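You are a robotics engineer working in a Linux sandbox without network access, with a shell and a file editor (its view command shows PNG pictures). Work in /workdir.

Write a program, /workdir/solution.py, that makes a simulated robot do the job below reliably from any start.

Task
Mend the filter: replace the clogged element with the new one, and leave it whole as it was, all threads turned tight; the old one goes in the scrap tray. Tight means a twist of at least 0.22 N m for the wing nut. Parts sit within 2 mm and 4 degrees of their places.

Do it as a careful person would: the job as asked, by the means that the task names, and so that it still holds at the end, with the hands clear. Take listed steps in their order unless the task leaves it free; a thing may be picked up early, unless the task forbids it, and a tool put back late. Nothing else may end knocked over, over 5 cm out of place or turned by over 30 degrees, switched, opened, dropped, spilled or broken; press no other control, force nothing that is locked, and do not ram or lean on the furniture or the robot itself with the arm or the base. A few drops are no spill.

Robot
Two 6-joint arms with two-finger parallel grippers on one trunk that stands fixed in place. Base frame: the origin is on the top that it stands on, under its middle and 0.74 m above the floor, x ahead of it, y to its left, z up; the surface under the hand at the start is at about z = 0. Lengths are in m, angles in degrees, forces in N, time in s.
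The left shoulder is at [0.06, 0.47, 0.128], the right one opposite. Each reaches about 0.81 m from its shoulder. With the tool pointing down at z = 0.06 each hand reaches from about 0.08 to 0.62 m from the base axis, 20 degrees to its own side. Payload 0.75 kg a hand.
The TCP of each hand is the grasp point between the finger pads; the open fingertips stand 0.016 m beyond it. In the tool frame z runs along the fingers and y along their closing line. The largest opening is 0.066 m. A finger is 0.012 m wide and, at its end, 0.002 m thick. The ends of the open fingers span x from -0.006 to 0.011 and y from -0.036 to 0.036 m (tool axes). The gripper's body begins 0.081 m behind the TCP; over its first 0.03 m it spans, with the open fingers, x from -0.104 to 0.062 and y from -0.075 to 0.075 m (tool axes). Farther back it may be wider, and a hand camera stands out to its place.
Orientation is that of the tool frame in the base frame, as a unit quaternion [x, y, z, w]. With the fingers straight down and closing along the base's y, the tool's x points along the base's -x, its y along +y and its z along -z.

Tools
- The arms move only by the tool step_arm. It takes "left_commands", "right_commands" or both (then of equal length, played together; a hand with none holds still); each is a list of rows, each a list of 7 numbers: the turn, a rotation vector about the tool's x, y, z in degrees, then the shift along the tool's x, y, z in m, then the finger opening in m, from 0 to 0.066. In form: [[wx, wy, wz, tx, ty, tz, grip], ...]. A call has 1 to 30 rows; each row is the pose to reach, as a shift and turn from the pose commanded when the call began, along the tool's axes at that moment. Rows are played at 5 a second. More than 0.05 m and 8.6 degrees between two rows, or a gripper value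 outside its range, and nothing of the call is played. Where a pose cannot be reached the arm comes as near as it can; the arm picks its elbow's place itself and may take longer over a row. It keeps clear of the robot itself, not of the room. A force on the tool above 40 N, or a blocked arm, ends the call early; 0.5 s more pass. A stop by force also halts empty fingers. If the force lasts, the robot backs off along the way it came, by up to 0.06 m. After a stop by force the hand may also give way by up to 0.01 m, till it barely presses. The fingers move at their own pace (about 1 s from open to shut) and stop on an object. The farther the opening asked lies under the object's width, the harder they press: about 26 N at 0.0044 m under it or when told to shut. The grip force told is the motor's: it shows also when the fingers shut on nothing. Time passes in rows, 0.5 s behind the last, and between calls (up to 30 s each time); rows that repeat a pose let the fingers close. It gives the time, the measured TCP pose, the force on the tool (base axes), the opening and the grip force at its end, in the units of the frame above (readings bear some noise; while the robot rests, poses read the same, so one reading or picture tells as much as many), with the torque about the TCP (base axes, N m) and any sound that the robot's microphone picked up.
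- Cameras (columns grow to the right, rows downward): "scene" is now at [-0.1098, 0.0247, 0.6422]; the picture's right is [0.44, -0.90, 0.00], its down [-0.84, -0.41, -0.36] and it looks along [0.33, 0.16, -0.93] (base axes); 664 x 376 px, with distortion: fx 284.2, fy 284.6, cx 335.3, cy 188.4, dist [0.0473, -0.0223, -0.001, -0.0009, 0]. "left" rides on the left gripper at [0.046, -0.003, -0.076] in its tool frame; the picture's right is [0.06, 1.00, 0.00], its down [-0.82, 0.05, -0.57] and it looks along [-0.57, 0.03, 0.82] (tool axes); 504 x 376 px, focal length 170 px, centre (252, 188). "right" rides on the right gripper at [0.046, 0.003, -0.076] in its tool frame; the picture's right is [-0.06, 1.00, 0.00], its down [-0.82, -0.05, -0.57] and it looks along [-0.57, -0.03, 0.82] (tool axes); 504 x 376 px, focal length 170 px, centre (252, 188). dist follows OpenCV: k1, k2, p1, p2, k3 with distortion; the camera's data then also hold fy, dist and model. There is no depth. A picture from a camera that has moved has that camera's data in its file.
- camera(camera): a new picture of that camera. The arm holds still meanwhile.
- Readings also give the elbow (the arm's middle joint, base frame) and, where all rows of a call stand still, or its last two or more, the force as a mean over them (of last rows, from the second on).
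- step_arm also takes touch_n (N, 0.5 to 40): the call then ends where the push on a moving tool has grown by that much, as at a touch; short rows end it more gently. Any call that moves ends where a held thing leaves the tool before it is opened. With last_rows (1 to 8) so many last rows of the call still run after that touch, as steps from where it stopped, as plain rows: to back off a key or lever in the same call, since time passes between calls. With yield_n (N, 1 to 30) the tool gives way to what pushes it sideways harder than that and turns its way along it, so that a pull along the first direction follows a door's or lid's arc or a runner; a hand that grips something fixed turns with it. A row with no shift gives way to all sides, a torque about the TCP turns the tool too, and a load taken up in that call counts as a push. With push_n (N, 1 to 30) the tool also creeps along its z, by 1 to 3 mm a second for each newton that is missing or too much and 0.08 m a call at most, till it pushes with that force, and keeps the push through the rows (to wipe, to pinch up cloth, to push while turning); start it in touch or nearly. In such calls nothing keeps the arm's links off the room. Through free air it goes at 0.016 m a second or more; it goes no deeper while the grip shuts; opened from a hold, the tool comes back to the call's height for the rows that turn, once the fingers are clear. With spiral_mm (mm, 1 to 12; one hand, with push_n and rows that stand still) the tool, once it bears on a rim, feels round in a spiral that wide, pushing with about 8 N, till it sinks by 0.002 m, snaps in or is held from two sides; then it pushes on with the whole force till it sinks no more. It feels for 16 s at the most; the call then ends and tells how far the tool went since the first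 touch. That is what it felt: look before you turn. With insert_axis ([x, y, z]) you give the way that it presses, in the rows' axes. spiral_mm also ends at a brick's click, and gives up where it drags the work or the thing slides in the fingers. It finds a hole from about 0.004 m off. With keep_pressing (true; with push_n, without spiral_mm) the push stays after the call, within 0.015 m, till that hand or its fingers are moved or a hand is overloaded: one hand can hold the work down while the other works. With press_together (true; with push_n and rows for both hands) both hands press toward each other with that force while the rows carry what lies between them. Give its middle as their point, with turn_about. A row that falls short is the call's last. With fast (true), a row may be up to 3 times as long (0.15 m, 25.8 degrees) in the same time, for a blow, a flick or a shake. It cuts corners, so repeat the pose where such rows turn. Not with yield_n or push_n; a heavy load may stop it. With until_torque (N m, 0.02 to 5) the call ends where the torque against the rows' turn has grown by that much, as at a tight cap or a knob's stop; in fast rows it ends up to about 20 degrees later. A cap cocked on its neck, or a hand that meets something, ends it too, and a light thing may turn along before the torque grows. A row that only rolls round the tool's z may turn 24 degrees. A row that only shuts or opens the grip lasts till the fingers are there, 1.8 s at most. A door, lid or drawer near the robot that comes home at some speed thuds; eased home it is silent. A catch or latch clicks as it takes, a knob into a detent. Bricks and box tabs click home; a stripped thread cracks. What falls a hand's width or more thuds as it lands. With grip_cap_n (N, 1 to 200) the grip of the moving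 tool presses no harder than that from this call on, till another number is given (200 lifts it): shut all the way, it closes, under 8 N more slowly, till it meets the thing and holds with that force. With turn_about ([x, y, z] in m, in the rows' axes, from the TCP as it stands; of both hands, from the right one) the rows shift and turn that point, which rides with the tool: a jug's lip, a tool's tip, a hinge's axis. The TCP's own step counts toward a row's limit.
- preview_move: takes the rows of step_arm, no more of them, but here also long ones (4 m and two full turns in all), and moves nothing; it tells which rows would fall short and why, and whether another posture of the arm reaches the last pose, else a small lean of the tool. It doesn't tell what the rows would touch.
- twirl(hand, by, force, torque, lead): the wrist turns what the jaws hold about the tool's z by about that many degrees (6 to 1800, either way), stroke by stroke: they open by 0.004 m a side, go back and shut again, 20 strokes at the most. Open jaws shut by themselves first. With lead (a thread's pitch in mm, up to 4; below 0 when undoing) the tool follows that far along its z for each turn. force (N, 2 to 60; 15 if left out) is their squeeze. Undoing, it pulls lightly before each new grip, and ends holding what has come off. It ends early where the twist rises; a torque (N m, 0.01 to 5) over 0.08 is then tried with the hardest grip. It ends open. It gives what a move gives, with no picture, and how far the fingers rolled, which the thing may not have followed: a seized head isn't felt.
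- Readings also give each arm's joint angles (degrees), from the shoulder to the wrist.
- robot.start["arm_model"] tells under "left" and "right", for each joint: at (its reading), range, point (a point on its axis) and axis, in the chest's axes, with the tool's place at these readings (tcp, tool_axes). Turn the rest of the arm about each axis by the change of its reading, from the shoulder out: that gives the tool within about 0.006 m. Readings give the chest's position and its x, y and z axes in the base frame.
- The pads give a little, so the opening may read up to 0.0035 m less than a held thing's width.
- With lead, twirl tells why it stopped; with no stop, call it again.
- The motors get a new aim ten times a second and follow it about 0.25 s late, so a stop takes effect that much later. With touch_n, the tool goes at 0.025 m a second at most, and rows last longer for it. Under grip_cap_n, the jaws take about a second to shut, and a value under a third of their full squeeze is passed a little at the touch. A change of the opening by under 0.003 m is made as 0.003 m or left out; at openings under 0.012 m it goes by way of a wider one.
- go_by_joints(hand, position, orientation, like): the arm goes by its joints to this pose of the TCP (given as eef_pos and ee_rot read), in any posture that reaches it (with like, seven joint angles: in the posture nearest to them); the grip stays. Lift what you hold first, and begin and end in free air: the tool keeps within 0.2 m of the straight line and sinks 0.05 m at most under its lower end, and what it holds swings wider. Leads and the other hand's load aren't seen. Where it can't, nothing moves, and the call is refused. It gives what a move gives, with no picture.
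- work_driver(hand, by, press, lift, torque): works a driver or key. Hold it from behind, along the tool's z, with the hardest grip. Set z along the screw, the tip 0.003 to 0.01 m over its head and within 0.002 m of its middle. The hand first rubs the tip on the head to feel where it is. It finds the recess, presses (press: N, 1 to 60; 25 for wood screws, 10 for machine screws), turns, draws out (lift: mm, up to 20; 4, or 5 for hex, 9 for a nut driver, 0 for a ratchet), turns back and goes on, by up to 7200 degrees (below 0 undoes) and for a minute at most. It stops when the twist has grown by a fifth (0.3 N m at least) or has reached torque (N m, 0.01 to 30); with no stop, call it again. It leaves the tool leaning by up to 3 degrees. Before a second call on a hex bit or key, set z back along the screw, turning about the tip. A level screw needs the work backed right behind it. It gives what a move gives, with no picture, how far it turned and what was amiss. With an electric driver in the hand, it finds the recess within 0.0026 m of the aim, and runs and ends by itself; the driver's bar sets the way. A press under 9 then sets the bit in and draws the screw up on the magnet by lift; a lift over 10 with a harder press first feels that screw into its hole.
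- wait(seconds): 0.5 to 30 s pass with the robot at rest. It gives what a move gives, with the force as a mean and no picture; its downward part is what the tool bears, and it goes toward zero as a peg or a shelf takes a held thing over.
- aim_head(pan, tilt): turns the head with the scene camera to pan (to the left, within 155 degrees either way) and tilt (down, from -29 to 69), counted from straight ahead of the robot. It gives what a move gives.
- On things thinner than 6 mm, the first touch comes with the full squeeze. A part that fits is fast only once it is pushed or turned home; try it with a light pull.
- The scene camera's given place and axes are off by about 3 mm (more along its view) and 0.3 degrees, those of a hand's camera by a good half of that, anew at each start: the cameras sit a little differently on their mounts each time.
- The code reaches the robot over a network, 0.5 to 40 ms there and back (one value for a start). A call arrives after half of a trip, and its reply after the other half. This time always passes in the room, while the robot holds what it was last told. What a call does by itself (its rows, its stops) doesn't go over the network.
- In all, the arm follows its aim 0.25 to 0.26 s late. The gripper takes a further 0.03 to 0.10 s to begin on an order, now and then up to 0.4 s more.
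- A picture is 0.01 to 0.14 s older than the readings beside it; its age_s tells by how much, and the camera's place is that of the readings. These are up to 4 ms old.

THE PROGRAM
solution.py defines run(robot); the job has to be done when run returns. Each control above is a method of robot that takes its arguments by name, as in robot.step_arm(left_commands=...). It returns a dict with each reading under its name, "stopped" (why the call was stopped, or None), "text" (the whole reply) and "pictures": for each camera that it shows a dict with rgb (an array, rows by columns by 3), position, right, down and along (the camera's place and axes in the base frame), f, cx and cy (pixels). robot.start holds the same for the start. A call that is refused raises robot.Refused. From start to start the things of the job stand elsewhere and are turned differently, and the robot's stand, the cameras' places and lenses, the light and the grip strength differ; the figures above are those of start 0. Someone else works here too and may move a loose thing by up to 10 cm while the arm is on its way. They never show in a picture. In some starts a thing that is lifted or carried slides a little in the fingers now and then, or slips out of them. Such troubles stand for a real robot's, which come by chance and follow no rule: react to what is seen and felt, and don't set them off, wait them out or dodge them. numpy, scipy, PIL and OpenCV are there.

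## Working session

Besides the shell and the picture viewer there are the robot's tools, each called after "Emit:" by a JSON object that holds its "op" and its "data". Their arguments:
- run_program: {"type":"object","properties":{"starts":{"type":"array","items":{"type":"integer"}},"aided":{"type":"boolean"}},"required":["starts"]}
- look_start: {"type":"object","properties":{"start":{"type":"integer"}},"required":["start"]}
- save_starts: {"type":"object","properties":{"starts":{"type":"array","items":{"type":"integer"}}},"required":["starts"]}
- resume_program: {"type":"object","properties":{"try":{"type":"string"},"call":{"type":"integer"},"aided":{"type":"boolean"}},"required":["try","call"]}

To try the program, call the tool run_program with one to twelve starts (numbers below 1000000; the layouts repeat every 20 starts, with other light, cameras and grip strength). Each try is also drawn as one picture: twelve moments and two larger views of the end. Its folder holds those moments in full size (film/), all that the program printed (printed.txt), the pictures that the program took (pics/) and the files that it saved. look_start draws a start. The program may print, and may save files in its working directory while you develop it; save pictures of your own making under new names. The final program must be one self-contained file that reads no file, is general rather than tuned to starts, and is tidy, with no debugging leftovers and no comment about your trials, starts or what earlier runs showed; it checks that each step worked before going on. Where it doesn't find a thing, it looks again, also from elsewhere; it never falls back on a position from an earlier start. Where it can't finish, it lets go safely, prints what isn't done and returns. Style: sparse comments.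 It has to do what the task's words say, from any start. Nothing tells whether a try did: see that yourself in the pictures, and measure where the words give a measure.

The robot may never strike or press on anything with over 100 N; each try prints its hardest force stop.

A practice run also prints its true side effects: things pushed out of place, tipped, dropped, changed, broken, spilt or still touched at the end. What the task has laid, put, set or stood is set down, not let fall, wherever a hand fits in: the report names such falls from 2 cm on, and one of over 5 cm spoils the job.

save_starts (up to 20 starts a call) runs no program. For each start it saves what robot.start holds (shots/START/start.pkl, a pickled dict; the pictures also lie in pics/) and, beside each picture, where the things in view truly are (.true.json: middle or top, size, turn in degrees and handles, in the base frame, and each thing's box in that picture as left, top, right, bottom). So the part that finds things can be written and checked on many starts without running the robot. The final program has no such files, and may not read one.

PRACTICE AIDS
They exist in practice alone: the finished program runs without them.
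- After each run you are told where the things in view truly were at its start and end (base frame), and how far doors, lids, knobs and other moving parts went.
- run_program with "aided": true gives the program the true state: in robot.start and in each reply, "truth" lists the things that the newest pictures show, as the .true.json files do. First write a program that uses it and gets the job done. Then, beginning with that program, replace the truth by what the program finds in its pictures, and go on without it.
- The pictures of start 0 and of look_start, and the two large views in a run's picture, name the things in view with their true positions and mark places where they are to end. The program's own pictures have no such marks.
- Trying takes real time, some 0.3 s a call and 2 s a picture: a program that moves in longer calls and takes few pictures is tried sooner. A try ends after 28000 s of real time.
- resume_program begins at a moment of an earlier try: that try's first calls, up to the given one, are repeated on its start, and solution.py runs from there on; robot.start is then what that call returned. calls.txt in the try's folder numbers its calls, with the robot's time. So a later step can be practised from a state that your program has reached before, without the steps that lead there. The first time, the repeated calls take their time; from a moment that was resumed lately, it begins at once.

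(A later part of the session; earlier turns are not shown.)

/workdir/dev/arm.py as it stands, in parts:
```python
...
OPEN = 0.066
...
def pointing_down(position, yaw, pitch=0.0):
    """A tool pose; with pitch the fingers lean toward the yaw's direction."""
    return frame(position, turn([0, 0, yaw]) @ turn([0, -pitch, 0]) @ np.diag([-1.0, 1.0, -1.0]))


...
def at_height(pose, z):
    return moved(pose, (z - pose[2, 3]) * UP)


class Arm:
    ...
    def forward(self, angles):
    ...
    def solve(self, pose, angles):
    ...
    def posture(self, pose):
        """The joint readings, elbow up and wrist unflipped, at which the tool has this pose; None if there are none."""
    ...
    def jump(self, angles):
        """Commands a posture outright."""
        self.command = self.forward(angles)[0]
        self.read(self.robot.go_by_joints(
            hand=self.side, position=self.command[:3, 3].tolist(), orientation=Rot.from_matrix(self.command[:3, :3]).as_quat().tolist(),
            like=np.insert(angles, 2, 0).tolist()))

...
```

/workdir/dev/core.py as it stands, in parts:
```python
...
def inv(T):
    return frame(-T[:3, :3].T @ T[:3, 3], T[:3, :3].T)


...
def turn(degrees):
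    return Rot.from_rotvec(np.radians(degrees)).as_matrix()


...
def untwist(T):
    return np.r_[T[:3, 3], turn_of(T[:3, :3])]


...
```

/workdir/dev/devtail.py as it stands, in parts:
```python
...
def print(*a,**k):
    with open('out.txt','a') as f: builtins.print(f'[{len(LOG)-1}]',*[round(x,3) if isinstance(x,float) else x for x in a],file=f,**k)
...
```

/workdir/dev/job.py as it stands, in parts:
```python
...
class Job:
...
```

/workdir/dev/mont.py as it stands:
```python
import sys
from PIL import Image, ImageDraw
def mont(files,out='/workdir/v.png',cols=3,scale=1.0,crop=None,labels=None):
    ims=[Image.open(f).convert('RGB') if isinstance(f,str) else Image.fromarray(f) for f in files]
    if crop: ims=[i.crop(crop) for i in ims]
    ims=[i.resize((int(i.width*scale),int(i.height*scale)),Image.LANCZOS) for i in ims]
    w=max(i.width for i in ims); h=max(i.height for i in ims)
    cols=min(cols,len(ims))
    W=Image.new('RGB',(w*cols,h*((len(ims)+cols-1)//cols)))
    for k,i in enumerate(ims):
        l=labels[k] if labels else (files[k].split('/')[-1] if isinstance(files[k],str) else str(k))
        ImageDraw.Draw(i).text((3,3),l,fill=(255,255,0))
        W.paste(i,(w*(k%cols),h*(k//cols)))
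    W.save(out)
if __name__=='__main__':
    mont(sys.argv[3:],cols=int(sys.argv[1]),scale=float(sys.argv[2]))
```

```bash
cd /workdir && ./o 023_start112 | head -150; cat dev/t5.py dev/show.py
```

```text
[4] found filter [ 256.9 -223.8 0. ] 0.588
[4] found scrap tray [386.33 4.48 0. ] 0.762
[4] found new element [ 137.61 -247.67 0. ] 0.638
[6] mount 0.76 [ 0.27 0.87 -2.68 -0.04 -0.13 0.13]
[15] on rod wing nut 0.63 0.86 [ 0.45 0.57 105.96 -0.05 -0.09 90.33]
[18] on rod wing nut 0.6 0.84 [ -1.42 -0.33 106.43 0.12 0.11 90.09]
[19] closed wing nut 0.017 0.017 [ 0.16 -0.81 17.34]
[20] stroke 180 1.375 107.807 [-0.5, -2.4, -19.0] [ 0.25 -0.03 -0.14] 34.3
[24] on rod wing nut 0.76 0.96 [ -1.69 -0.31 106.78 0.04 0.04 85.96]
[25] closed wing nut 0.016 0.017 [ 0.92 -0.92 19.96]
[26] stroke 180 1.791 108.598 [-0.7, 0.8, -12.9] [ 0.19 -0.1 -0.11] 43.3
[31] closed wing nut 0.016 0.017 [-0.05 -0.2 19.34]
[32] stroke 180 3.133 111.725 [2.9, 7.6, -12.6] [ 0.24 -0.05 -0.1 ] 53.6
[36] on rod wing nut 0.66 0.95 [ -1.79 -0.27 108.23 0.02 0.03 77.34]
[39] closed wing nut 0.017 0.017 [ 0.64 -1.32 17.05]
[40] stroke 180 1.694 109.936 [1.2, 1.2, -16.1] [ 0.23 -0.05 -0.14] 64.5
[44] closed wing nut 0.016 0.017 [-1.46 -0.02 19.48]
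[45] stroke 180 0.965 110.891 [-0.9, -1.5, -12.3] [ 0.12 0. -0.17] 73.2
[50] closed wing nut 0.016 0.017 [-0.26 -0.03 19.04]
[51] stroke 180 1.103 111.986 [0.1, 0.0, -19.1] [ 0.27 -0.04 -0.13] 83.6
[55] on rod wing nut 0.76 0.98 [ -1.67 -0.1 110.43 -0.01 0.01 70.39]
[58] closed wing nut 0.017 0.017 [-0.49 -1.52 18.36]
[59] stroke 180 1.476 111.903 [1.1, -1.4, -15.4] [ 0.14 -0.05 -0.17] 95.0
[63] closed wing nut 0.016 0.017 [-0.44 -0.07 20.79]
[64] stroke 180 1.099 113.004 [3.3, 0.8, -13.2] [ 0.22 -0.12 -0.11] 103.5
[70] closed wing nut 0.016 0.017 [ 0.67 -0.38 19.13]
[71] stroke 180 1.409 114.413 [0.7, 2.0, -16.5] [ 0.22 -0.09 -0.15] 114.9
[75] on rod wing nut 0.62 0.95 [ -1.69 -0.07 111.8 0.02 0.01 66.41]
[77] closed wing nut 0.016 0.017 [ 0.23 -1.63 17.89]
[78] stroke 180 1.885 113.699 [1.8, 1.2, -14.8] [ 0.24 -0.03 -0.14] 124.9
[82] closed wing nut 0.016 0.017 [-0.18 0.02 20.83]
[83] stroke 180 5.638 119.335 [0.6, -0.5, -5.3] [ 0.09 -0.08 -0.11] 133.8
[85] stop: row 6 : the held thing left the tool; the commanded pose is now the measured one
[85] sound: heard thud
[86] Trouble: the wing nut slipped out of the fingers.
[91] on rod wing nut 0.07 0.05 [ -0.17 -0.94 105.34 0.01 -0.01 84. ]
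[93] on rod wing nut 0.08 0.05 [ -0.17 -1.71 105.66 0.03 -0. 0. ]
[95] search wing nut (0.696, 0.655, (0.0), ([ 155.94, -286.77, 13.82, 128.9 , -13.95, -8.41]))
[97] on rod cover 0.88 0.79 [-0.32 -0.71 28.84 -0.25 0.19 0. ]
[99] closed cover 0.055 0.056 [ 0.46 0.28 67.84]
[102] park cover [ 0.18 -0.1 0. ] 89.999 0.0 0.389
[104] load cover 0.72 [ 1.08 -0.02 0.43 -0.13 -0.31 0. ] 0.72 [ 1.11 -0.01 0.47 -0.14 -0.37 -0. ]
[105] lowered [-0.44 0.61 -0.53] [0.5, -2.2, 12.6]
[110] on rod collar 0.86 0.63 [-0.12 -0.36 90.06 0.03 -0.01 0. ]
[112] closed collar 0.033 0.033 [ 0.15 -0.06 15.94]
[115] park collar [ 0.3 -0.08 0. ] 45.0 -0.0 -0.13
[117] load collar 0.85 [ 0.9 -0.14 1.19 0.09 0.19 -0. ] 0.96 [ 0.57 -0.01 2.53 0.05 -1.2 0. ]
[118] lowered [-0.01 0.78 -3.34] [-5.6, -8.3, 3.5]
[124] on rod clogged element 0.71 0.73 [-0.09 -0.39 33.77 -0. -0.16 -0. ]
[127] closed clogged element 0.039 0.04 [10.43 0.74 47.88]
[133] load clogged element 0.89 [ 1.01 0.14 0.84 -0.09 -0.84 0. ] 0.89 [ 1.01 0.14 0.88 -0.09 -0.87 -0. ]
[133] tray (0.664, 0.916, ([-0.82, -0.17, -4.47, -0.03, 0.11, 0.22]))
[134] lowered [ 1.7 1. -2.92] [3.4, 4.0, 7.8]
[140] seen new element 0.74 0.83 [-6.93 0.12 0. ] [ 137.77 -242.07 -0.12 -0.03 0.04 0. ]
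[142] seen new element 0.78 0.75 [-0.17 0.56 0. ] [ 137.56 -241.38 -1.01 0.25 0.13 -0. ]
[144] closed new element 0.04 0.04 [-0.34 0.42 49.55]
[147] load new element 0.72 [ 0.76 -0.18 0.54 0.44 0.15 0. ] 0.76 [ 2.21 -0.05 -0.54 0.41 -1.53 0. ]
[148] aimed [ 0.47 -0.13 123.2 ] [ -0.15 -0.08 -14.95]
[149] lowered [ 0.32 -0.13 -4.94] [-0.9, 1.2, 3.1]
[150] lowered [-0.57 -0.3 -2.05] [-2.5, -1.8, 12.9]
[154] on rod new element 0.79 0.77 [ 0.29 -0.59 35.52 0.24 0.08 0. ]
[158] seen collar 0.83 0.79 [-0.38 0.07 0. ] [304.07 -77.67 -1.01 -0.01 0.01 0. ]
[160] seen collar 0.81 0.73 [ 0.12 -0.12 0. ] [304.19 -77.79 -1.81 -0.03 -0. 0. ]
[162] closed collar 0.033 0.033 [-0.62 0.42 16.49]
[163] stop: row 7 : the held thing left the tool; the commanded pose is now the measured one
[164] Trouble: the collar slipped out of the fingers.
[169] search collar (0.838, 0.758, (0.0), ([275.89, -51.87, -0.52, -0.92, 0.15, -0. ]))
[172] seen collar 0.87 0.81 [0.04 1.76 0. ] [275.86 -50.03 -1.05 0.07 0.84 0. ]
[174] seen collar 0.83 0.74 [ 0.47 -0.16 0. ] [276.38 -50.09 -1.09 1.29 0.35 -0. ]
[176] closed collar 0.033 0.033 [-0.22 -0.86 15.71]
[179] load collar 0.61 [-1.65 0.26 -0.06 -0.02 -0.26 -0. ] 0.87 [-3.41 0.1 4.06 -0.36 1.51 0. ]
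[180] aimed [ 0.07 -0.58 123.6 ] [ -0.19 -0.11 -75.49]
[181] lowered [ 0.44 0.06 -4.85] [1.2, 0.1, 2.7]
[182] lowered [-0.67 -0.35 -1.92] [-0.7, -1.1, 11.3]
[186] on rod collar 0.82 0.68 [ 0.54 -0.47 89.92 0.02 0.03 0. ]
[190] seen cover 0.69 0.52 [1.04 1.8 0. ] [185.47 -95.99 -0.7 -0.08 0.05 -0. ]
[192] seen cover 0.7 0.67 [ 0.05 -0.34 0. ] [185.43 -96.35 -0.43 -0.11 0.18 0. ]
[194] closed cover 0.055 0.056 [-0.64 -0.53 67.36]
[197] load cover 0.77 [ 1.09 -0.05 0.08 -0.05 0.51 -0. ] 0.84 [ 1.76 -0.12 -0.29 -0.07 -0.08 0. ]
[198] aimed [ 0.37 0.21 124.98] [-0.01 -0.21 -0.26]
[199] lowered [ 0.66 -0.89 -5.28] [0.0, 1.5, 4.5]
[201] lowered [-1.19 -0.33 0.16] [-2.0, -1.2, -1.7]
[205] on rod cover 0.91 0.85 [-0.1 -1.11 28.45 -0.35 0.2 0. ]
[209] seen wing nut 0.68 0.7 [1.04 0.21 0. ] [ 156.73 -286.54 14.48 129.09 -14.57 -6.11]
[211] seen wing nut 0.62 0.58 [ 0.06 -0.15 0. ] [ 156.89 -286.65 14.17 128.59 -14.26 -6.97]
[219] closed wing nut 0.0 0.04 [-4.15 -2.56 20.4 ]
[219] Trouble: the fingers missed the wing nut.
[226] seen wing nut 0.64 0.75 [-2.41 6.2 0. ] [ 155.12 -278.3 9.25 87.84 -10.5 -10.82]
[229] seen wing nut 0.61 0.56 [-0.1 0.75 0. ] [ 154.76 -277.48 8.63 88.73 -8.77 -10.21]
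[240] closed wing nut 0.0 0.041 [-13.21 -1.88 26.92]
[240] Trouble: the fingers missed the wing nut.
[246] seen wing nut 0.55 0.6 [-22.74 8.75 0. ] [ 133.16 -269.05 8.19 87.98 -14.63 -14.97]
[249] seen wing nut 0.6 0.58 [-0.01 0.78 0. ] [ 132.62 -268.12 7.72 86.53 -11.83 -12.67]
[261] closed wing nut 0.041 0.04 [-10.08 0.69 15.12]
[263] park wing nut [ 0.16 -0.12 0. ] 60.0 -90.0 -76.188
[266] load wing nut 0.54 [ 0.45 -0.05 -0.03 0.01 0.14 0.29] 0.61 [ 2.02 -0.09 1.07 0.03 -5.35 -1.93]
[268] stop: stopped : the force on the tool passed its limit at 40 N (the readings are from after the stop); the commanded pose is now the measured on
[268] Trouble: the wing nut slipped out of the fingers.
[274] search wing nut (0.594, 0.722, (0.0), ([ 203.09, -115.23, 8.6 , 91.59, -12.65, -40.28]))
[277] search wing nut (0.663, 0.543, (0.0), ([ 203.69, -114.12, 8.56, 86.45, -31.73, -31.88]))
[281] seen wing nut 0.66 0.63 [-0.14 -1.61 0. ] [ 203.73 -115.9 9.12 93.21 -19.95 -46.07]
[284] seen wing nut 0.66 0.67 [0.25 0.25 0. ] [ 204.11 -115.75 9.99 90.96 -21.85 -45.83]
[296] closed wing nut 0.028 0.04 [ 4.49 2.7 16.18]
[296] Trouble: the fingers missed the wing nut.
[302] seen wing nut 0.62 0.6 [2.06 2.16 0. ] [ 205.61 -113.13 9.24 88.78 -31.31 -29.84]
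[304] seen wing nut 0.64 0.67 [0.29 0.35 0. ] [ 206.32 -113.12 10.11 85.8 -31.53 -34.05]
[313] closed wing nut 0.041 0.041 [ 9.99 1.22 12.55]
[315] park wing nut [ 0.16 -0.12 0. ] 15.0 20.0 69.054
[319] load wing nut 0.55 [-0.49 0.27 0.16 -0.11 -0.07 -0.13] 0.6 [-3.11 -0.02 3.56 -0.05 2.8 -0.2 ]
[321] lowered [-6.21 3.4 -2.22] [-5.7, -12.3, 37.6]
[322] stop: row 1 : the force on the tool passed its limit at 46 N (the readings are from after the stop); the commanded pose is now the measured one
[323] stop: stopped : the force on the tool passed its limit at 46 N (the readings are from after the stop); the commanded pose is now the measured on
[329] seen wing nut 0.81 0.91 [-5.24 9.5 0. ] [ 159.21 -108.2 0.08 0.19 -0.2 109.48]
[332] seen wing nut 0.8 0.89 [-0.01 -0.85 0. ] [ 159.2 -109.11 -0.46 -0.03 0.11 109.87]
[340] stop: row 2 : the force on the tool passed its limit at 40 N (the readings are from after the stop); the commanded pose is now the measured one
[342] stop: row 2 : the force on the tool passed its limit at 44 N (the readings are from after the stop); the commanded pose is now the measured one
[344] stop: row 2 : the force on the tool passed its limit at 46 N (the readings are from after the stop); the commanded pose is now the measured one
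[346] stop: row 2 : the force on the tool passed its limit at 47 N (the readings are from after the stop); the commanded pose is now the measured one
[348] stop: row 5 : the force on the tool passed its limit at 40 N (the readings are from after the stop); the commanded pose is now the measured one
[349] stop: stopped : the force on the tool passed its limit at 47 N (the readings are from after the stop); the commanded pose is now the measured on
[350] closed wing nut 0.017 0.018 [30.73 21.28 11.14]
[352] park wing nut [ 0.16 -0.12 0. ] -255.354 0.0 8.384
[354] load wing nut 0.05 [ 0.02 -0.01 -0. -0.02 -0.01 1.35] 0.12 [-8.33 0. -6.4 -0.17 5.36 4.26]
[355] lowered [ 1.15 2.35 -0.35] [-0.7, -4.5, 13.0]
[361] Trouble: the wing nut isn't where it was.
[366] search wing nut (0.619, 0.627, (0.0), ([166.95, -90.73, 8.56, 51.91, -80.26, -65.69]))
[368] search wing nut (0.646, 0.641, (0.0), ([165.71, -91.13, 8.64, 60.47, -81.78, -79.14]))
[372] seen wing nut 0.65 0.78 [-0.61 -1.89 0. ] [165.3 -92.2 9.16 64.28 -77.5 -76.94]
[374] seen wing nut 0.64 0.67 [-0.3 -0.38 0. ] [165.05 -92.24 9.54 65.31 -76.65 -74.87]
[387] closed wing nut 0.041 0.04 [-5.59 6.5 15.49]
[389] park wing nut [ 0.16 -0.12 0. ] -150.0 -10.0 -40.414
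[392] load wing nut 0.47 [ 1.54 0.13 0.31 -0.01 0.31 -5.95] 0.64 [-0.06 0.04 3.88 0.53 2.68 -5.83]
[393] lowered [-4.36 -3.22 -2.08] [-3.6, -0.8, 13.1]
[399] seen wing nut 0.82 0.92 [-8.81 -3.54 0. ] [ 155.42 -121.37 -0.1 1.11 1.27 122.41]
[401] seen wing nut 0.79 0.91 [ 0.45 -0.27 0. ] [ 156.11 -121.66 0.14 -0.41 0.61 122.16]
[408] closed wing nut 0.017 0.017 [ 0.13 -0.43 14.4 ]
[411] load wing nut 0.85 [ 1.05 -0.01 0.42 0.21 0.12 0.2 ] 0.83 [0.75 0. 1.24 0.6 0.21 0.01]
[417] aimed [ -2.99 1.15 120.76] [ 1.4 1.04 87.47]
[419] lowered [ 2.65 3.05 -5.75] [-4.4, -0.6, 18.1]
[420] stop: row 3 : the force on the tool passed its limit at 48 N (the readings are from after the stop); the commanded pose is now the measured one
[424] on rod wing nut 0.24 0.24 [ -1.56 -0.99 104.49 0.03 0.01 25.2 ]
[424] Trouble: the wing nut isn't to be seen on the rod.
[430] on rod wing nut 0.26 0.21 [ 0.04 -1.29 109.08 0.01 -0.02 58.15]
[433] on rod wing nut 0.31 0.22 [ 1.4 1.45 120.03 -0. 0.04 84.98]
[436] search wing nut (0.574, 0.599, (0.0), ([ 259.23, -253.97, 20.29, 85.09, -61.32, 84.41]))
[439] search wing nut (0.493, 0.616, (0.0), ([ 235.88, -116.32, -0.06, 0.08, 0.46, 96.46]))
[442] search wing nut (0.404, 0.559, (0.025), ([ 252.18, -185.15, 44.26, -107.78, 143.89, -1.04]))
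[443] Trouble: neither hand can get at the wing nut.
[447] Trouble: neither hand can get at the wing nut.
[451] Trouble: neither hand can get at the wing nut.
from vis import *
run=sys.argv[1]
L=pickle.load(open(f'/workdir/runs/{run}/log.pkl','rb'))
class R: start=L[0][1]
H=Hand(R,'right'); np.set_printoptions(precision=1)
for rng in sys.argv[2:]:
  if rng=='lag':
    for f in sorted(glob.glob(f'/workdir/runs/{run}/state_*.pkl'))[::3]:
        s=pickle.load(open(f,'rb')); print(f[-8:],s['hands']['right'][0]['lag'].ravel())
    continue
  a,b=map(int,rng.split('-'))
  for i in range(a,b+1):
    n,o=L[i]
    if 'right_eef_pos' in o:
        H.read(o); rows=o['args'].get('right_commands')
        print(i,n[:4],np.array(o['right_eef_pos'])*1000,H.angles,round(o['right_gripper_width']*1000,1),o['right_ft_force'],rows and f"{len(rows)} {np.array(rows[-1][:6])*[1,1,1,1e3,1e3,1e3]}",(o['stopped'] or '')[:0 if not o['stopped'] else 70])
from vis import *
run=sys.argv[1]; L=pickle.load(open(f'/workdir/runs/{run}/log.pkl','rb')); ims=[]; lab=[]
box=tuple(map(int,sys.argv[2].split(','))) if sys.argv[2]!='-' else None
for i in map(int,sys.argv[3:]):
    for cam,d in L[i][1]['pictures'].items():
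        rgb=gam(rawrgb(d)); ims.append(zoom(rgb,box,400/(box[2]-box[0])) if box else rgb); lab.append(f'{i} {cam}')
mont(ims,cols=3 if box else 2,labels=lab)
```

```bash
cd /workdir && ./py dev/t5.py 023_start108 52-56 65-69 88-92; ./py dev/t5.py 023_start112 lag 211-219
```

```text
52 step [ 261.3 -172.5  135.5] [ 56.    2.7 104.7  -0.1  72.8 -20.7] 58.0 [1.5, -0.2, -2.1] 1 [0. 0. 0. 0. 0. 0.] 
53 step [ 261.3 -171.8  135.6] [ 56.    2.8 104.6  -0.1  72.7 159.5] 58.0 [-0.8, -0.6, -1.2] 10 [  -0.2    0.1 -179.1    0.3   -0.3   -0. ] 
54 step [ 260.9 -171.5  135.6] [ 56.    2.8 104.5   0.2  72.8 159.5] 16.5 [-0.9, -1.2, 0.4] 1 [0. 0. 0. 0. 0. 0.] 
55 step [ 259.7 -175.5  139. ] [ 55.8   2.6 104.1   0.   74.6 -20.3] 3.9 [-2.6, -3.8, -8.8] 10 [  1.4   0.2 179.1   2.4   0.3 -11.1] 
56 step [ 259.6 -175.5  139. ] [ 55.9   2.6 104.1   0.   74.6 -20.3] 28.0 [0.4, 1.4, 0.9] 1 [0. 0. 0. 0. 0. 0.] 
65 step [ 260.4 -174.3  130.2] [ 55.5   3.3 105.    0.7  72.9 161.4] 16.5 [-4.8, -4.6, 1.0] 1 [0. 0. 0. 0. 0. 0.] 
66 step [ 260.9 -172.5  133.9] [ 55.5   3.3 104.3   0.9  73.5 -18.3] 16.5 [-2.6, -0.8, -15.8] 10 [  1.1   0.3 179.8   0.1  -0.3 -13. ] 
67 step [ 260.7 -172.7  141. ] [ 55.5   3.1 103.1   0.9  75.2 -18.5] 3.9 [-0.2, 0.0, -1.5] 8 [-0.  -0.1  0.5 -1.4 -0.1 -9.7] stopped in row 8 (right hand): the force on the tool changed by as muc
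68 go_b [ 260.7 -172.7  141.1] [ 55.5   3.1 103.1   0.9  75.3 -18.5] 3.9 [-3.1, -3.1, -5.1] None 
69 step [ 260.7 -172.7  141. ] [ 55.5   3.1 103.1   0.9  75.2 -18.5] 28.0 [0.5, 1.0, -1.0] 1 [0. 0. 0. 0. 0. 0.] 
88 step [ 259.8 -175.7  129.2] [ 55.5   3.  105.6   0.7  72.6  -6.9] 16.5 [4.9, 5.1, -1.0] 1 [0. 0. 0. 0. 0. 0.] 
89 step [ 262.2 -172.4  133.5] [  55.4    3.   104.7    0.7   72.6 -167.4] 16.5 [1.5, 1.9, -15.0] 9 [   1.4   -0.1 -161.5   -4.9   -0.6  -11.4] 
90 step [ 262.8 -172.   142.5] [  55.5    2.8  103.2    0.5   74.5 -167.6] 3.9 [1.8, 3.2, 9.1] 8 [  0.2   0.8   0.7   4.   -0.9 -10.4] stopped in row 8 (right hand): the force on the tool changed by as muc
91 go_b [ 262.7 -171.9  142.5] [  55.5    2.8  103.2    0.5   74.5 -167.6] 3.9 [0.0, -0.2, 1.2] None 
92 step [ 263.  -171.5  142.6] [  55.5    2.7  103.2    0.5   74.3 -167.6] 28.0 [0.4, -0.6, -1.5] 1 [0. 0. 0. 0. 0. 0.] 
e_00.pkl [-0.3 -1.1 -1.   0.1 -0.  -0.4  0.3 -0.  -0.3  0.2  0.2  0.3]
e_03.pkl [-0.2 -1.3 -1.2 -0.1 -0.3 -0.3  0.5 -0.3 -0.   0.   0.1  0.2]
e_06.pkl [-0.3 -1.2 -1.2 -0.1 -0.  -0.2  0.4 -0.2 -0.2  0.   0.2  0.1]
e_09.pkl [-0.4 -0.9 -1.1 -0.1 -0.  -0.   0.2  0.1 -0.1 -0.   0.1  0.2]
e_12.pkl [-0.4 -1.4 -1.1  0.  -0.3 -0.4  0.2 -0.8  0.2  0.1  0.2 -0.1]
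e_15.pkl [-0.3 -1.4 -1.   0.1 -0.  -0.3  0.2 -0.1 -0.3  0.2 -0.   0.1]
_18t.pkl [-0.5  0.5  0.1  0.7 -3.8 -2.3 -0.2  2.3  1.9  2.1 -1.9 -0.8]
e_21.pkl [-0.8  0.7  1.7  0.4 -7.2 -1.6 -0.5  3.6  2.9  0.8 -3.9 -0.8]
e_24.pkl [-0.7  0.9  1.  -2.  -4.7 -0.9 -0.3  3.4  1.2 -0.1 -3.7  1.4]
_27t.pkl [-0.9  0.4  1.  -1.3 -3.3 -2.  -0.3  2.8  1.3  0.5 -2.7  0.7]
e_30.pkl [-1.   0.8  1.1 -0.5 -2.4 -0.1 -0.6  3.5  1.2 -0.1 -2.3  2.1]
_33t.pkl [-1.   0.6  1.1 -0.8 -2.7 -0.1 -0.5  2.5  1.3 -0.6 -2.7  0.9]
_36t.pkl [-0.4 -1.3 -0.2 -0.2 -0.3 -0.2  0.3  0.6 -0.  -0.1 -0.1  0.9]
_39t.pkl [-0.4 -0.9 -0.2 -0.2 -0.3 -0.2  0.3  0.8 -0.  -0.1  0.1  0.9]
212 step [ 152.7 -301.5   49.6] [ 53.6 -33.6 158.8  12.1  37.2 -29.5] 65.9 [1.0, 6.0, 1.7] 7 [ -0.6 -21.1   0.7   1.9   0.9  -2.4] 
213 step [ 151.4 -303.7   29.2] [ 53.7 -29.6 161.5  14.   30.8 -31.4] 65.9 [-1.3, 2.2, 4.2] 8 [-0.6  1.1  0.4 14.4  0.7 31.6] 
214 step [ 151.1 -305.1   29. ] [ 52.6 -29.6 161.6  15.5  31.4 -33.5] 65.9 [-2.2, 2.3, 2.9] 5 [-0.1  0.2  0.4  2.1  0.7  1.4] 
215 step [ 149.  -304.3   28.9] [ 53.2 -29.7 161.7  15.5  31.4 -33.1] 65.9 [0.4, 0.3, 3.4] 5 [-0.4 -0.1 -0.8 -0.8  3.   0.3] 
216 step [ 148.4 -305.1   28.8] [ 53.4 -29.7 161.6  15.   31.9 -32.8] 65.9 [-2.1, 0.8, 3.0] 5 [ 0.1 -0.   0.4  0.3 -1.2 -0.1] 
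217 step [ 150.6 -305.5   28.8] [ 52.9 -29.7 161.7  15.   31.5 -33.2] 65.9 [1.8, -0.8, 2.0] 5 [ 0.1 -0.   0.1  0.1 -0.5 -0. ] 
218 step [ 148.6 -304.1   28.9] [ 53.8 -29.6 161.6  14.6  31.4 -32.2] 65.9 [-0.6, -0.8, 2.7] 5 [-0.  -0.2 -0.9 -1.3  1.4  0.2] 
219 step [ 148.9 -301.9   29.8] [ 53.9 -29.9 161.8  15.4  30.7 -33. ] 0.0 [-1.7, 1.1, 5.0] 1 [0. 0. 0. 0. 0. 0.] 
```

```bash
cd /workdir && ./py - <<'EOF'
import pickle, numpy as np
L=pickle.load(open('runs/023_start112/log.pkl','rb'))
print(L[0][1]['arm_model']['right']['range'])
for i in (212,213,214,218,234,236):
    print(i,L[i][1]['text'][:900],'\n')
EOF
```

```text
[[-175.0, 175.0], [-104.0, 70.0], [0.0, 0.0], [2.0, 178.0], [-175.0, 175.0], [-105.0, 126.0], [-175.0, 175.0]]
212 clock: 357.9
left_eef_pos: [0.2803, 0.4701, 0.2964]
left_ee_rot: [0.0, 1.0, -0.001, -0.006]
left_ft_force: [-0.1, 0.4, -0.6]
left_ft_torque: [0.0, 0.05, -0.01]
left_gripper_width: 0.0659
left_finger_force: 0.1
left_joint angles: [-0.1, -24.3, 0.0, 100.7, 0.1, 104.3, -0.1]
left_elbow: [-0.0088, 0.47, 0.426]
right_eef_pos: [0.1527, -0.3015, 0.0496]
right_ee_rot: [-0.597, 0.784, 0.106, 0.133]
right_ft_force: [1.0, 6.0, 1.7]
right_ft_torque: [-0.11, 0.08, -0.06]
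right_gripper_width: 0.0659
right_finger_force: 0.0
right_joint angles: [53.5, -33.6, 0.0, 158.8, 12.3, 37.2, -29.7]
right_elbow: [-0.009, -0.564, 0.411]
right joints allow a turn about the tool's z of: [180.0, -140.0]
chest position: [0.0001, 0.0001, 0.128]
chest axes: [[1.0, 0.0, 0.0], [0.0, 1.0, 0.0], [0.0, 0.0, 1.0]]
head pan, tilt: [-0.1, 65.0] 

213 clock: 359.5
left_eef_pos: [0.2803, 0.4701, 0.2964]
left_ee_rot: [0.0, 1.0, -0.001, -0.006]
left_ft_force: [-0.1, 0.0, 0.0]
left_ft_torque: [0.0, 0.0, 0.01]
left_gripper_width: 0.0659
left_finger_force: 0.1
left_joint angles: [-0.1, -24.3, 0.0, 100.7, 0.1, 104.3, -0.1]
left_elbow: [-0.0088, 0.47, 0.426]
right_eef_pos: [0.1514, -0.3037, 0.0292]
right_ee_rot: [-0.594, 0.787, 0.105, 0.131]
right_ft_force: [-1.3, 2.2, 4.2]
right_ft_torque: [-0.13, 0.07, -0.03]
right_gripper_width: 0.0659
right_finger_force: 0.0
right_joint angles: [53.5, -29.5, 0.0, 161.5, 14.3, 30.8, -31.9]
right_elbow: [0.0031, -0.5472, 0.4179]
right hand out of reach, approached as far as the arm can: row 5 (row 5: the arm would meet the robot's body; short by 0.006 m and 0.0 degrees)
right joints allow a turn about the tool's z of: [0.0, -40.0]
chest position: [0.0001, 0.0001, 0.128]
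chest axes: [[1.0, 0.0, 0.0], [0.0, 1 

214 clock: 361.0
left_eef_pos: [0.2803, 0.4701, 0.2964]
left_ee_rot: [0.0, 1.0, -0.001, -0.006]
left_ft_force: [0.2, 0.3, 0.1]
left_ft_torque: [-0.02, 0.03, -0.03]
left_gripper_width: 0.0659
left_finger_force: 0.0
left_joint angles: [-0.1, -24.3, 0.0, 100.7, 0.1, 104.3, -0.1]
left_elbow: [-0.0088, 0.47, 0.426]
right_eef_pos: [0.1511, -0.3051, 0.029]
right_ee_rot: [-0.593, 0.788, 0.109, 0.127]
right_ft_force: [-2.2, 2.3, 2.9]
right_ft_torque: [0.03, -0.07, -0.08]
right_gripper_width: 0.0659
right_finger_force: 0.0
right_joint angles: [52.6, -29.6, 0.0, 161.6, 15.4, 31.4, -33.3]
right_elbow: [0.0008, -0.5472, 0.4179]
right joints allow a turn about the tool's z of: [0.0, -40.0]
chest position: [0.0001, 0.0001, 0.128]
chest axes: [[1.0, 0.0, 0.0], [0.0, 1.0, 0.0], [0.0, 0.0, 1.0]]
head pan, tilt: [-0.1, 65.0] 

218 clock: 367.1
left_eef_pos: [0.2803, 0.4701, 0.2964]
left_ee_rot: [0.0, 1.0, -0.001, -0.006]
left_ft_force: [0.9, -0.6, 0.7]
left_ft_torque: [0.0, 0.01, 0.01]
left_gripper_width: 0.0659
left_finger_force: 0.0
left_joint angles: [-0.1, -24.3, 0.0, 100.7, 0.1, 104.3, -0.1]
left_elbow: [-0.0088, 0.47, 0.426]
right_eef_pos: [0.1486, -0.3041, 0.0289]
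right_ee_rot: [-0.598, 0.784, 0.107, 0.126]
right_ft_force: [-0.6, -0.8, 2.7]
right_ft_torque: [-0.18, 0.07, -0.01]
right_gripper_width: 0.0659
right_finger_force: 0.0
right_joint angles: [53.9, -29.7, 0.0, 161.6, 14.5, 31.4, -32.1]
right_elbow: [0.0031, -0.548, 0.4179]
right joints allow a turn about the tool's z of: [50.0, -40.0]
chest position: [0.0001, 0.0001, 0.128]
chest axes: [[1.0, 0.0, 0.0], [0.0, 1.0, 0.0], [0.0, 0.0, 1.0]]
head pan, tilt: [-0.1, 65.0] 

234 clock: 392.9
left_eef_pos: [0.2803, 0.4701, 0.2964]
left_ee_rot: [0.0, 1.0, -0.001, -0.006]
left_ft_force: [0.2, 0.2, 0.1]
left_ft_torque: [-0.01, 0.01, 0.02]
left_gripper_width: 0.0659
left_finger_force: 0.1
left_joint angles: [-0.1, -24.3, 0.0, 100.7, 0.1, 104.3, -0.1]
left_elbow: [-0.0088, 0.47, 0.426]
right_eef_pos: [0.1476, -0.3008, 0.0267]
right_ee_rot: [-0.599, 0.784, 0.104, 0.126]
right_ft_force: [0.3, 1.7, 4.0]
right_ft_torque: [-0.13, 0.03, 0.04]
right_gripper_width: 0.0659
right_finger_force: 0.1
right_joint angles: [55.4, -28.5, 0.0, 161.4, 13.6, 30.2, -30.1]
right_elbow: [0.009, -0.545, 0.42]
right hand out of reach, approached as far as the arm can: row 6 (row 6: the arm would meet the robot's body; short by 0.004 m and 0.0 degrees)
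right joints allow a turn about the tool's z of: [0.0, -40.0]
chest position: [0.0001, 0.0001, 0.128]
chest axes: [[1.0, 0.0, 0.0], [0.0, 1.0,  

236 clock: 395.9
left_eef_pos: [0.2803, 0.4701, 0.2964]
left_ee_rot: [0.0, 1.0, -0.001, -0.006]
left_ft_force: [-0.5, -0.1, -0.8]
left_ft_torque: [0.01, -0.02, 0.01]
left_gripper_width: 0.0659
left_finger_force: 0.1
left_joint angles: [-0.1, -24.3, 0.0, 100.7, 0.1, 104.3, -0.1]
left_elbow: [-0.0088, 0.47, 0.426]
right_eef_pos: [0.146, -0.3035, 0.028]
right_ee_rot: [-0.595, 0.787, 0.102, 0.125]
right_ft_force: [0.9, -0.6, 4.0]
right_ft_torque: [-0.15, 0.13, 0.01]
right_gripper_width: 0.0659
right_finger_force: 0.1
right_joint angles: [55.8, -29.6, 0.0, 161.6, 12.4, 31.1, -28.1]
right_elbow: [0.006, -0.55, 0.4181]
right joints allow a turn about the tool's z of: [0.0, -30.0]
chest position: [0.0001, 0.0001, 0.128]
chest axes: [[1.0, 0.0, 0.0], [0.0, 1.0, 0.0], [0.0, 0.0, 1.0]]
head pan, tilt: [-0.1, 65.0] 
```

```bash
cd /workdir && ./py dev/show.py 023_start112 - 424 433 436 439
```

```text
(no output)
```

View /workdir/v.png

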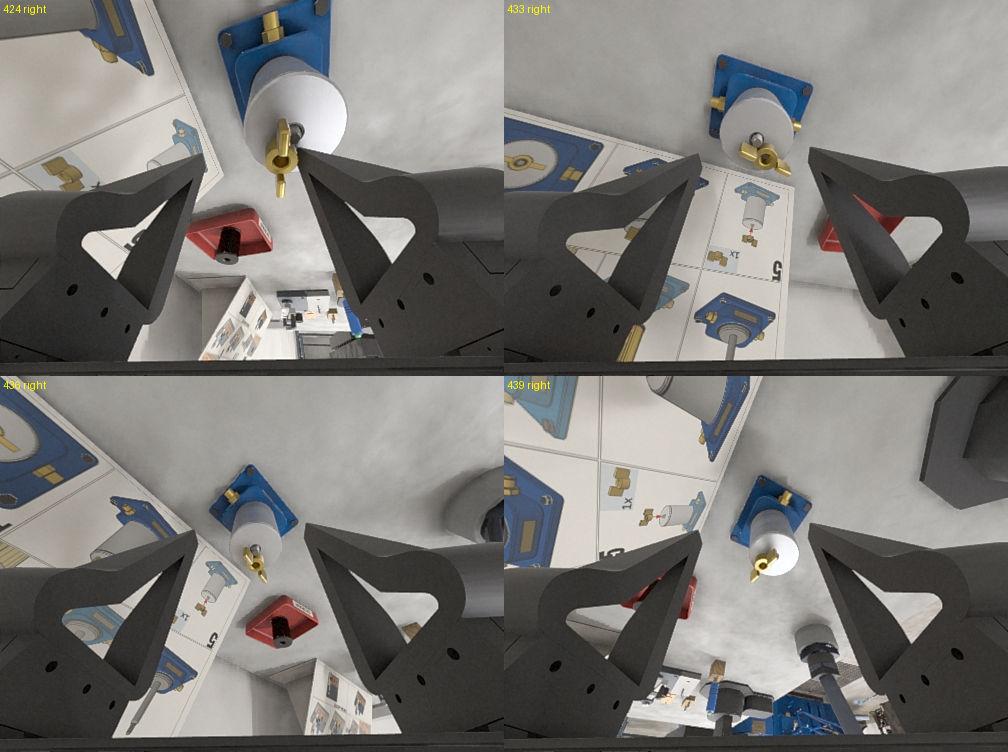

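```bash
cd /workdir && cat > dev/e13.py <<'EOF'
def main(robot):
    job=Job(robot); rng=np.random.default_rng(1); out=[]
    for hand in job.hands[::-1]: hand.jump(hand.posture(hand.rest))
    R=job.right
    n=0
    while n<700:
        if n%3: 
            r,b=rng.uniform(.12,.32),rng.uniform(-30,110); p=R.shoulder*[1,1,0]+turn([0,0,b])@[r,0,0]
        else:
            r,b=rng.uniform(.07,.22),rng.uniform(-110,40); p=turn([0,0,b])@[r,0,0]
        p[2]=rng.choice([.015,.015,.04,.07,.13,.2])
        T=pointing_down(p,rng.uniform(0,360),rng.choice([0,0,0,rng.uniform(-40,50),rng.uniform(-40,50)]))
        a=R.posture(T)
        if a is None: continue
        n+=1
        # way: high above, spin, then down
        legs=[]
        top=at_height(T,0.25)
        a0=R.solve(R.command,R.angles)[0]
        for t in np.linspace(0,1,13)[1:]:
            legs.append(R.forward(a0+(a-a0)*t)[0])
        rows=[np.r_[x[3:],x[:3],OPEN].tolist() for x in (untwist(inv(R.command)@X) for X in legs)]
        try: o=robot._r.preview_move(right_commands=rows)
        except robot.Refused as e: o={'text':'REFUSED '+str(e)}
        out.append((T,a,o['text'],[k for k in o]))
    pickle.dump(out,open('prev.pkl','wb'))
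EOF
./mk e13
```

```text
(no output)
```

Emit:
{"op": "run_program", "data": {"starts": [13], "aided": true}}

```text
start 13: the program ran to its end; ended at 24 s after 702 calls; force stops 0; side effects: none; picture: runs/024_start13/film.png
truly, at the start (base frame, m): new element middle [0.235, 0.067, 0.028], turned 117.0 degrees; filter cover middle [0.31, -0.07, 0.067], turned -90.0 degrees; wing nut middle [0.31, -0.07, 0.116], turned -90.0 degrees; scrap tray top [0.249, 0.207, 0.004], turned -104.0 degrees; scrap tray middle [0.249, 0.207, 0.015], turned -104.0 degrees; gauging probe middle [0.22, 0.42, 0.066], turned -90.0 degrees; filter leaflet middle [0.517, -0.103, 0.133], turned -81.0 degrees; probe slide middle [0.359, 0.482, 0.079], slid to 0.0 (shut 0.0, open 0.042); swing arm middle [0.373, 0.497, 0.08], turned to 80.0 degrees (shut 0.0, open 80.0)
truly, at the end (base frame, m): new element middle [0.235, 0.067, 0.028], turned 117.0 degrees; filter cover middle [0.31, -0.07, 0.067], turned -90.0 degrees; wing nut middle [0.31, -0.07, 0.116], turned -90.0 degrees; scrap tray top [0.249, 0.207, 0.004], turned -104.0 degrees; gauging probe middle [0.22, 0.42, 0.066], turned -90.0 degrees; probe slide middle [0.359, 0.482, 0.079], slid to 0.0 (shut 0.0, open 0.042); swing arm middle [0.373, 0.497, 0.08], turned to 80.0 degrees (shut 0.0, open 80.0); probe leaflet middle [0.569, 0.59, 0.133], turned -90.0 degrees; scrap tray middle [0.249, 0.207, 0.015], turned -104.0 degrees; copper test workpiece middle [0.31, 0.78, 0.008], turned -90.0 degrees
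truly, parts that move: probe slide slides from 0 (shut) to 42 (open) mm: 0 at the start, 0 to 0 on the way, 0 at the end; swing arm turns from 0 (shut) to 80 (open) degrees: 80 at the start, 80 to 80 on the way, 80 at the end
```

```bash
cd /workdir && ./py - <<'EOF'
import pickle, numpy as np, collections, re
from vis import *
O=pickle.load(open('runs/024_start13/prev.pkl','rb'))
print(O[0][2],O[0][3])
c=collections.Counter(re.sub(r'[0-9.]+','#',o[2])[:160] for o in O)
for k,v in c.most_common(12): print(v,k)
EOF
```

```text
every row is in reach ['stopped', 'text', 'every row is in reach', 'truth', 'pictures']
518 every row is in reach
41 right hand would fall short: row # (row #: the arm would meet the robot's body; short by # m and # degrees; no clear posture reaches the last pose from here; it
24 right hand would fall short: row #, #, # (row #: joint # at its end (# is at the shoulder); short by # m and # degrees; another posture of the arm reaches the l
19 right hand would fall short: row #, # (row #: the arm would meet the robot's body; short by # m and # degrees; no clear posture reaches the last pose from here)
18 right hand would fall short: row #, #, #, # (row #: joint # at its end (# is at the shoulder); short by # m and # degrees; another posture of the arm reaches th
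18 right hand would fall short: row # (row #: joint # at its end (# is at the shoulder); short by # m and # degrees; another posture of the arm reaches the last po
17 right hand would fall short: row #, # (row #: joint # at its end (# is at the shoulder); short by # m and # degrees; another posture of the arm reaches the last
12 right hand would fall short: row # (row #: the arm would meet the robot's body; short by # m and # degrees; no clear posture reaches the last pose from here)
11 right hand would fall short: row #, # (row #: the arm would meet the robot's body; short by # m and # degrees; no clear posture reaches the last pose from here;
6 right hand would fall short: row #, #, # (row #: the arm would meet the robot's body; short by # m and # degrees; no clear posture reaches the last pose from he
5 right hand would fall short: row #, #, # (row #: joint # at its end (# is at the shoulder); short by # m and # degrees; no clear posture reaches the last pose f
4 right hand would fall short: row #, #, #, # (row #: joint # at its end (# is at the shoulder); short by # m and # degrees; no clear posture reaches the last pos
```

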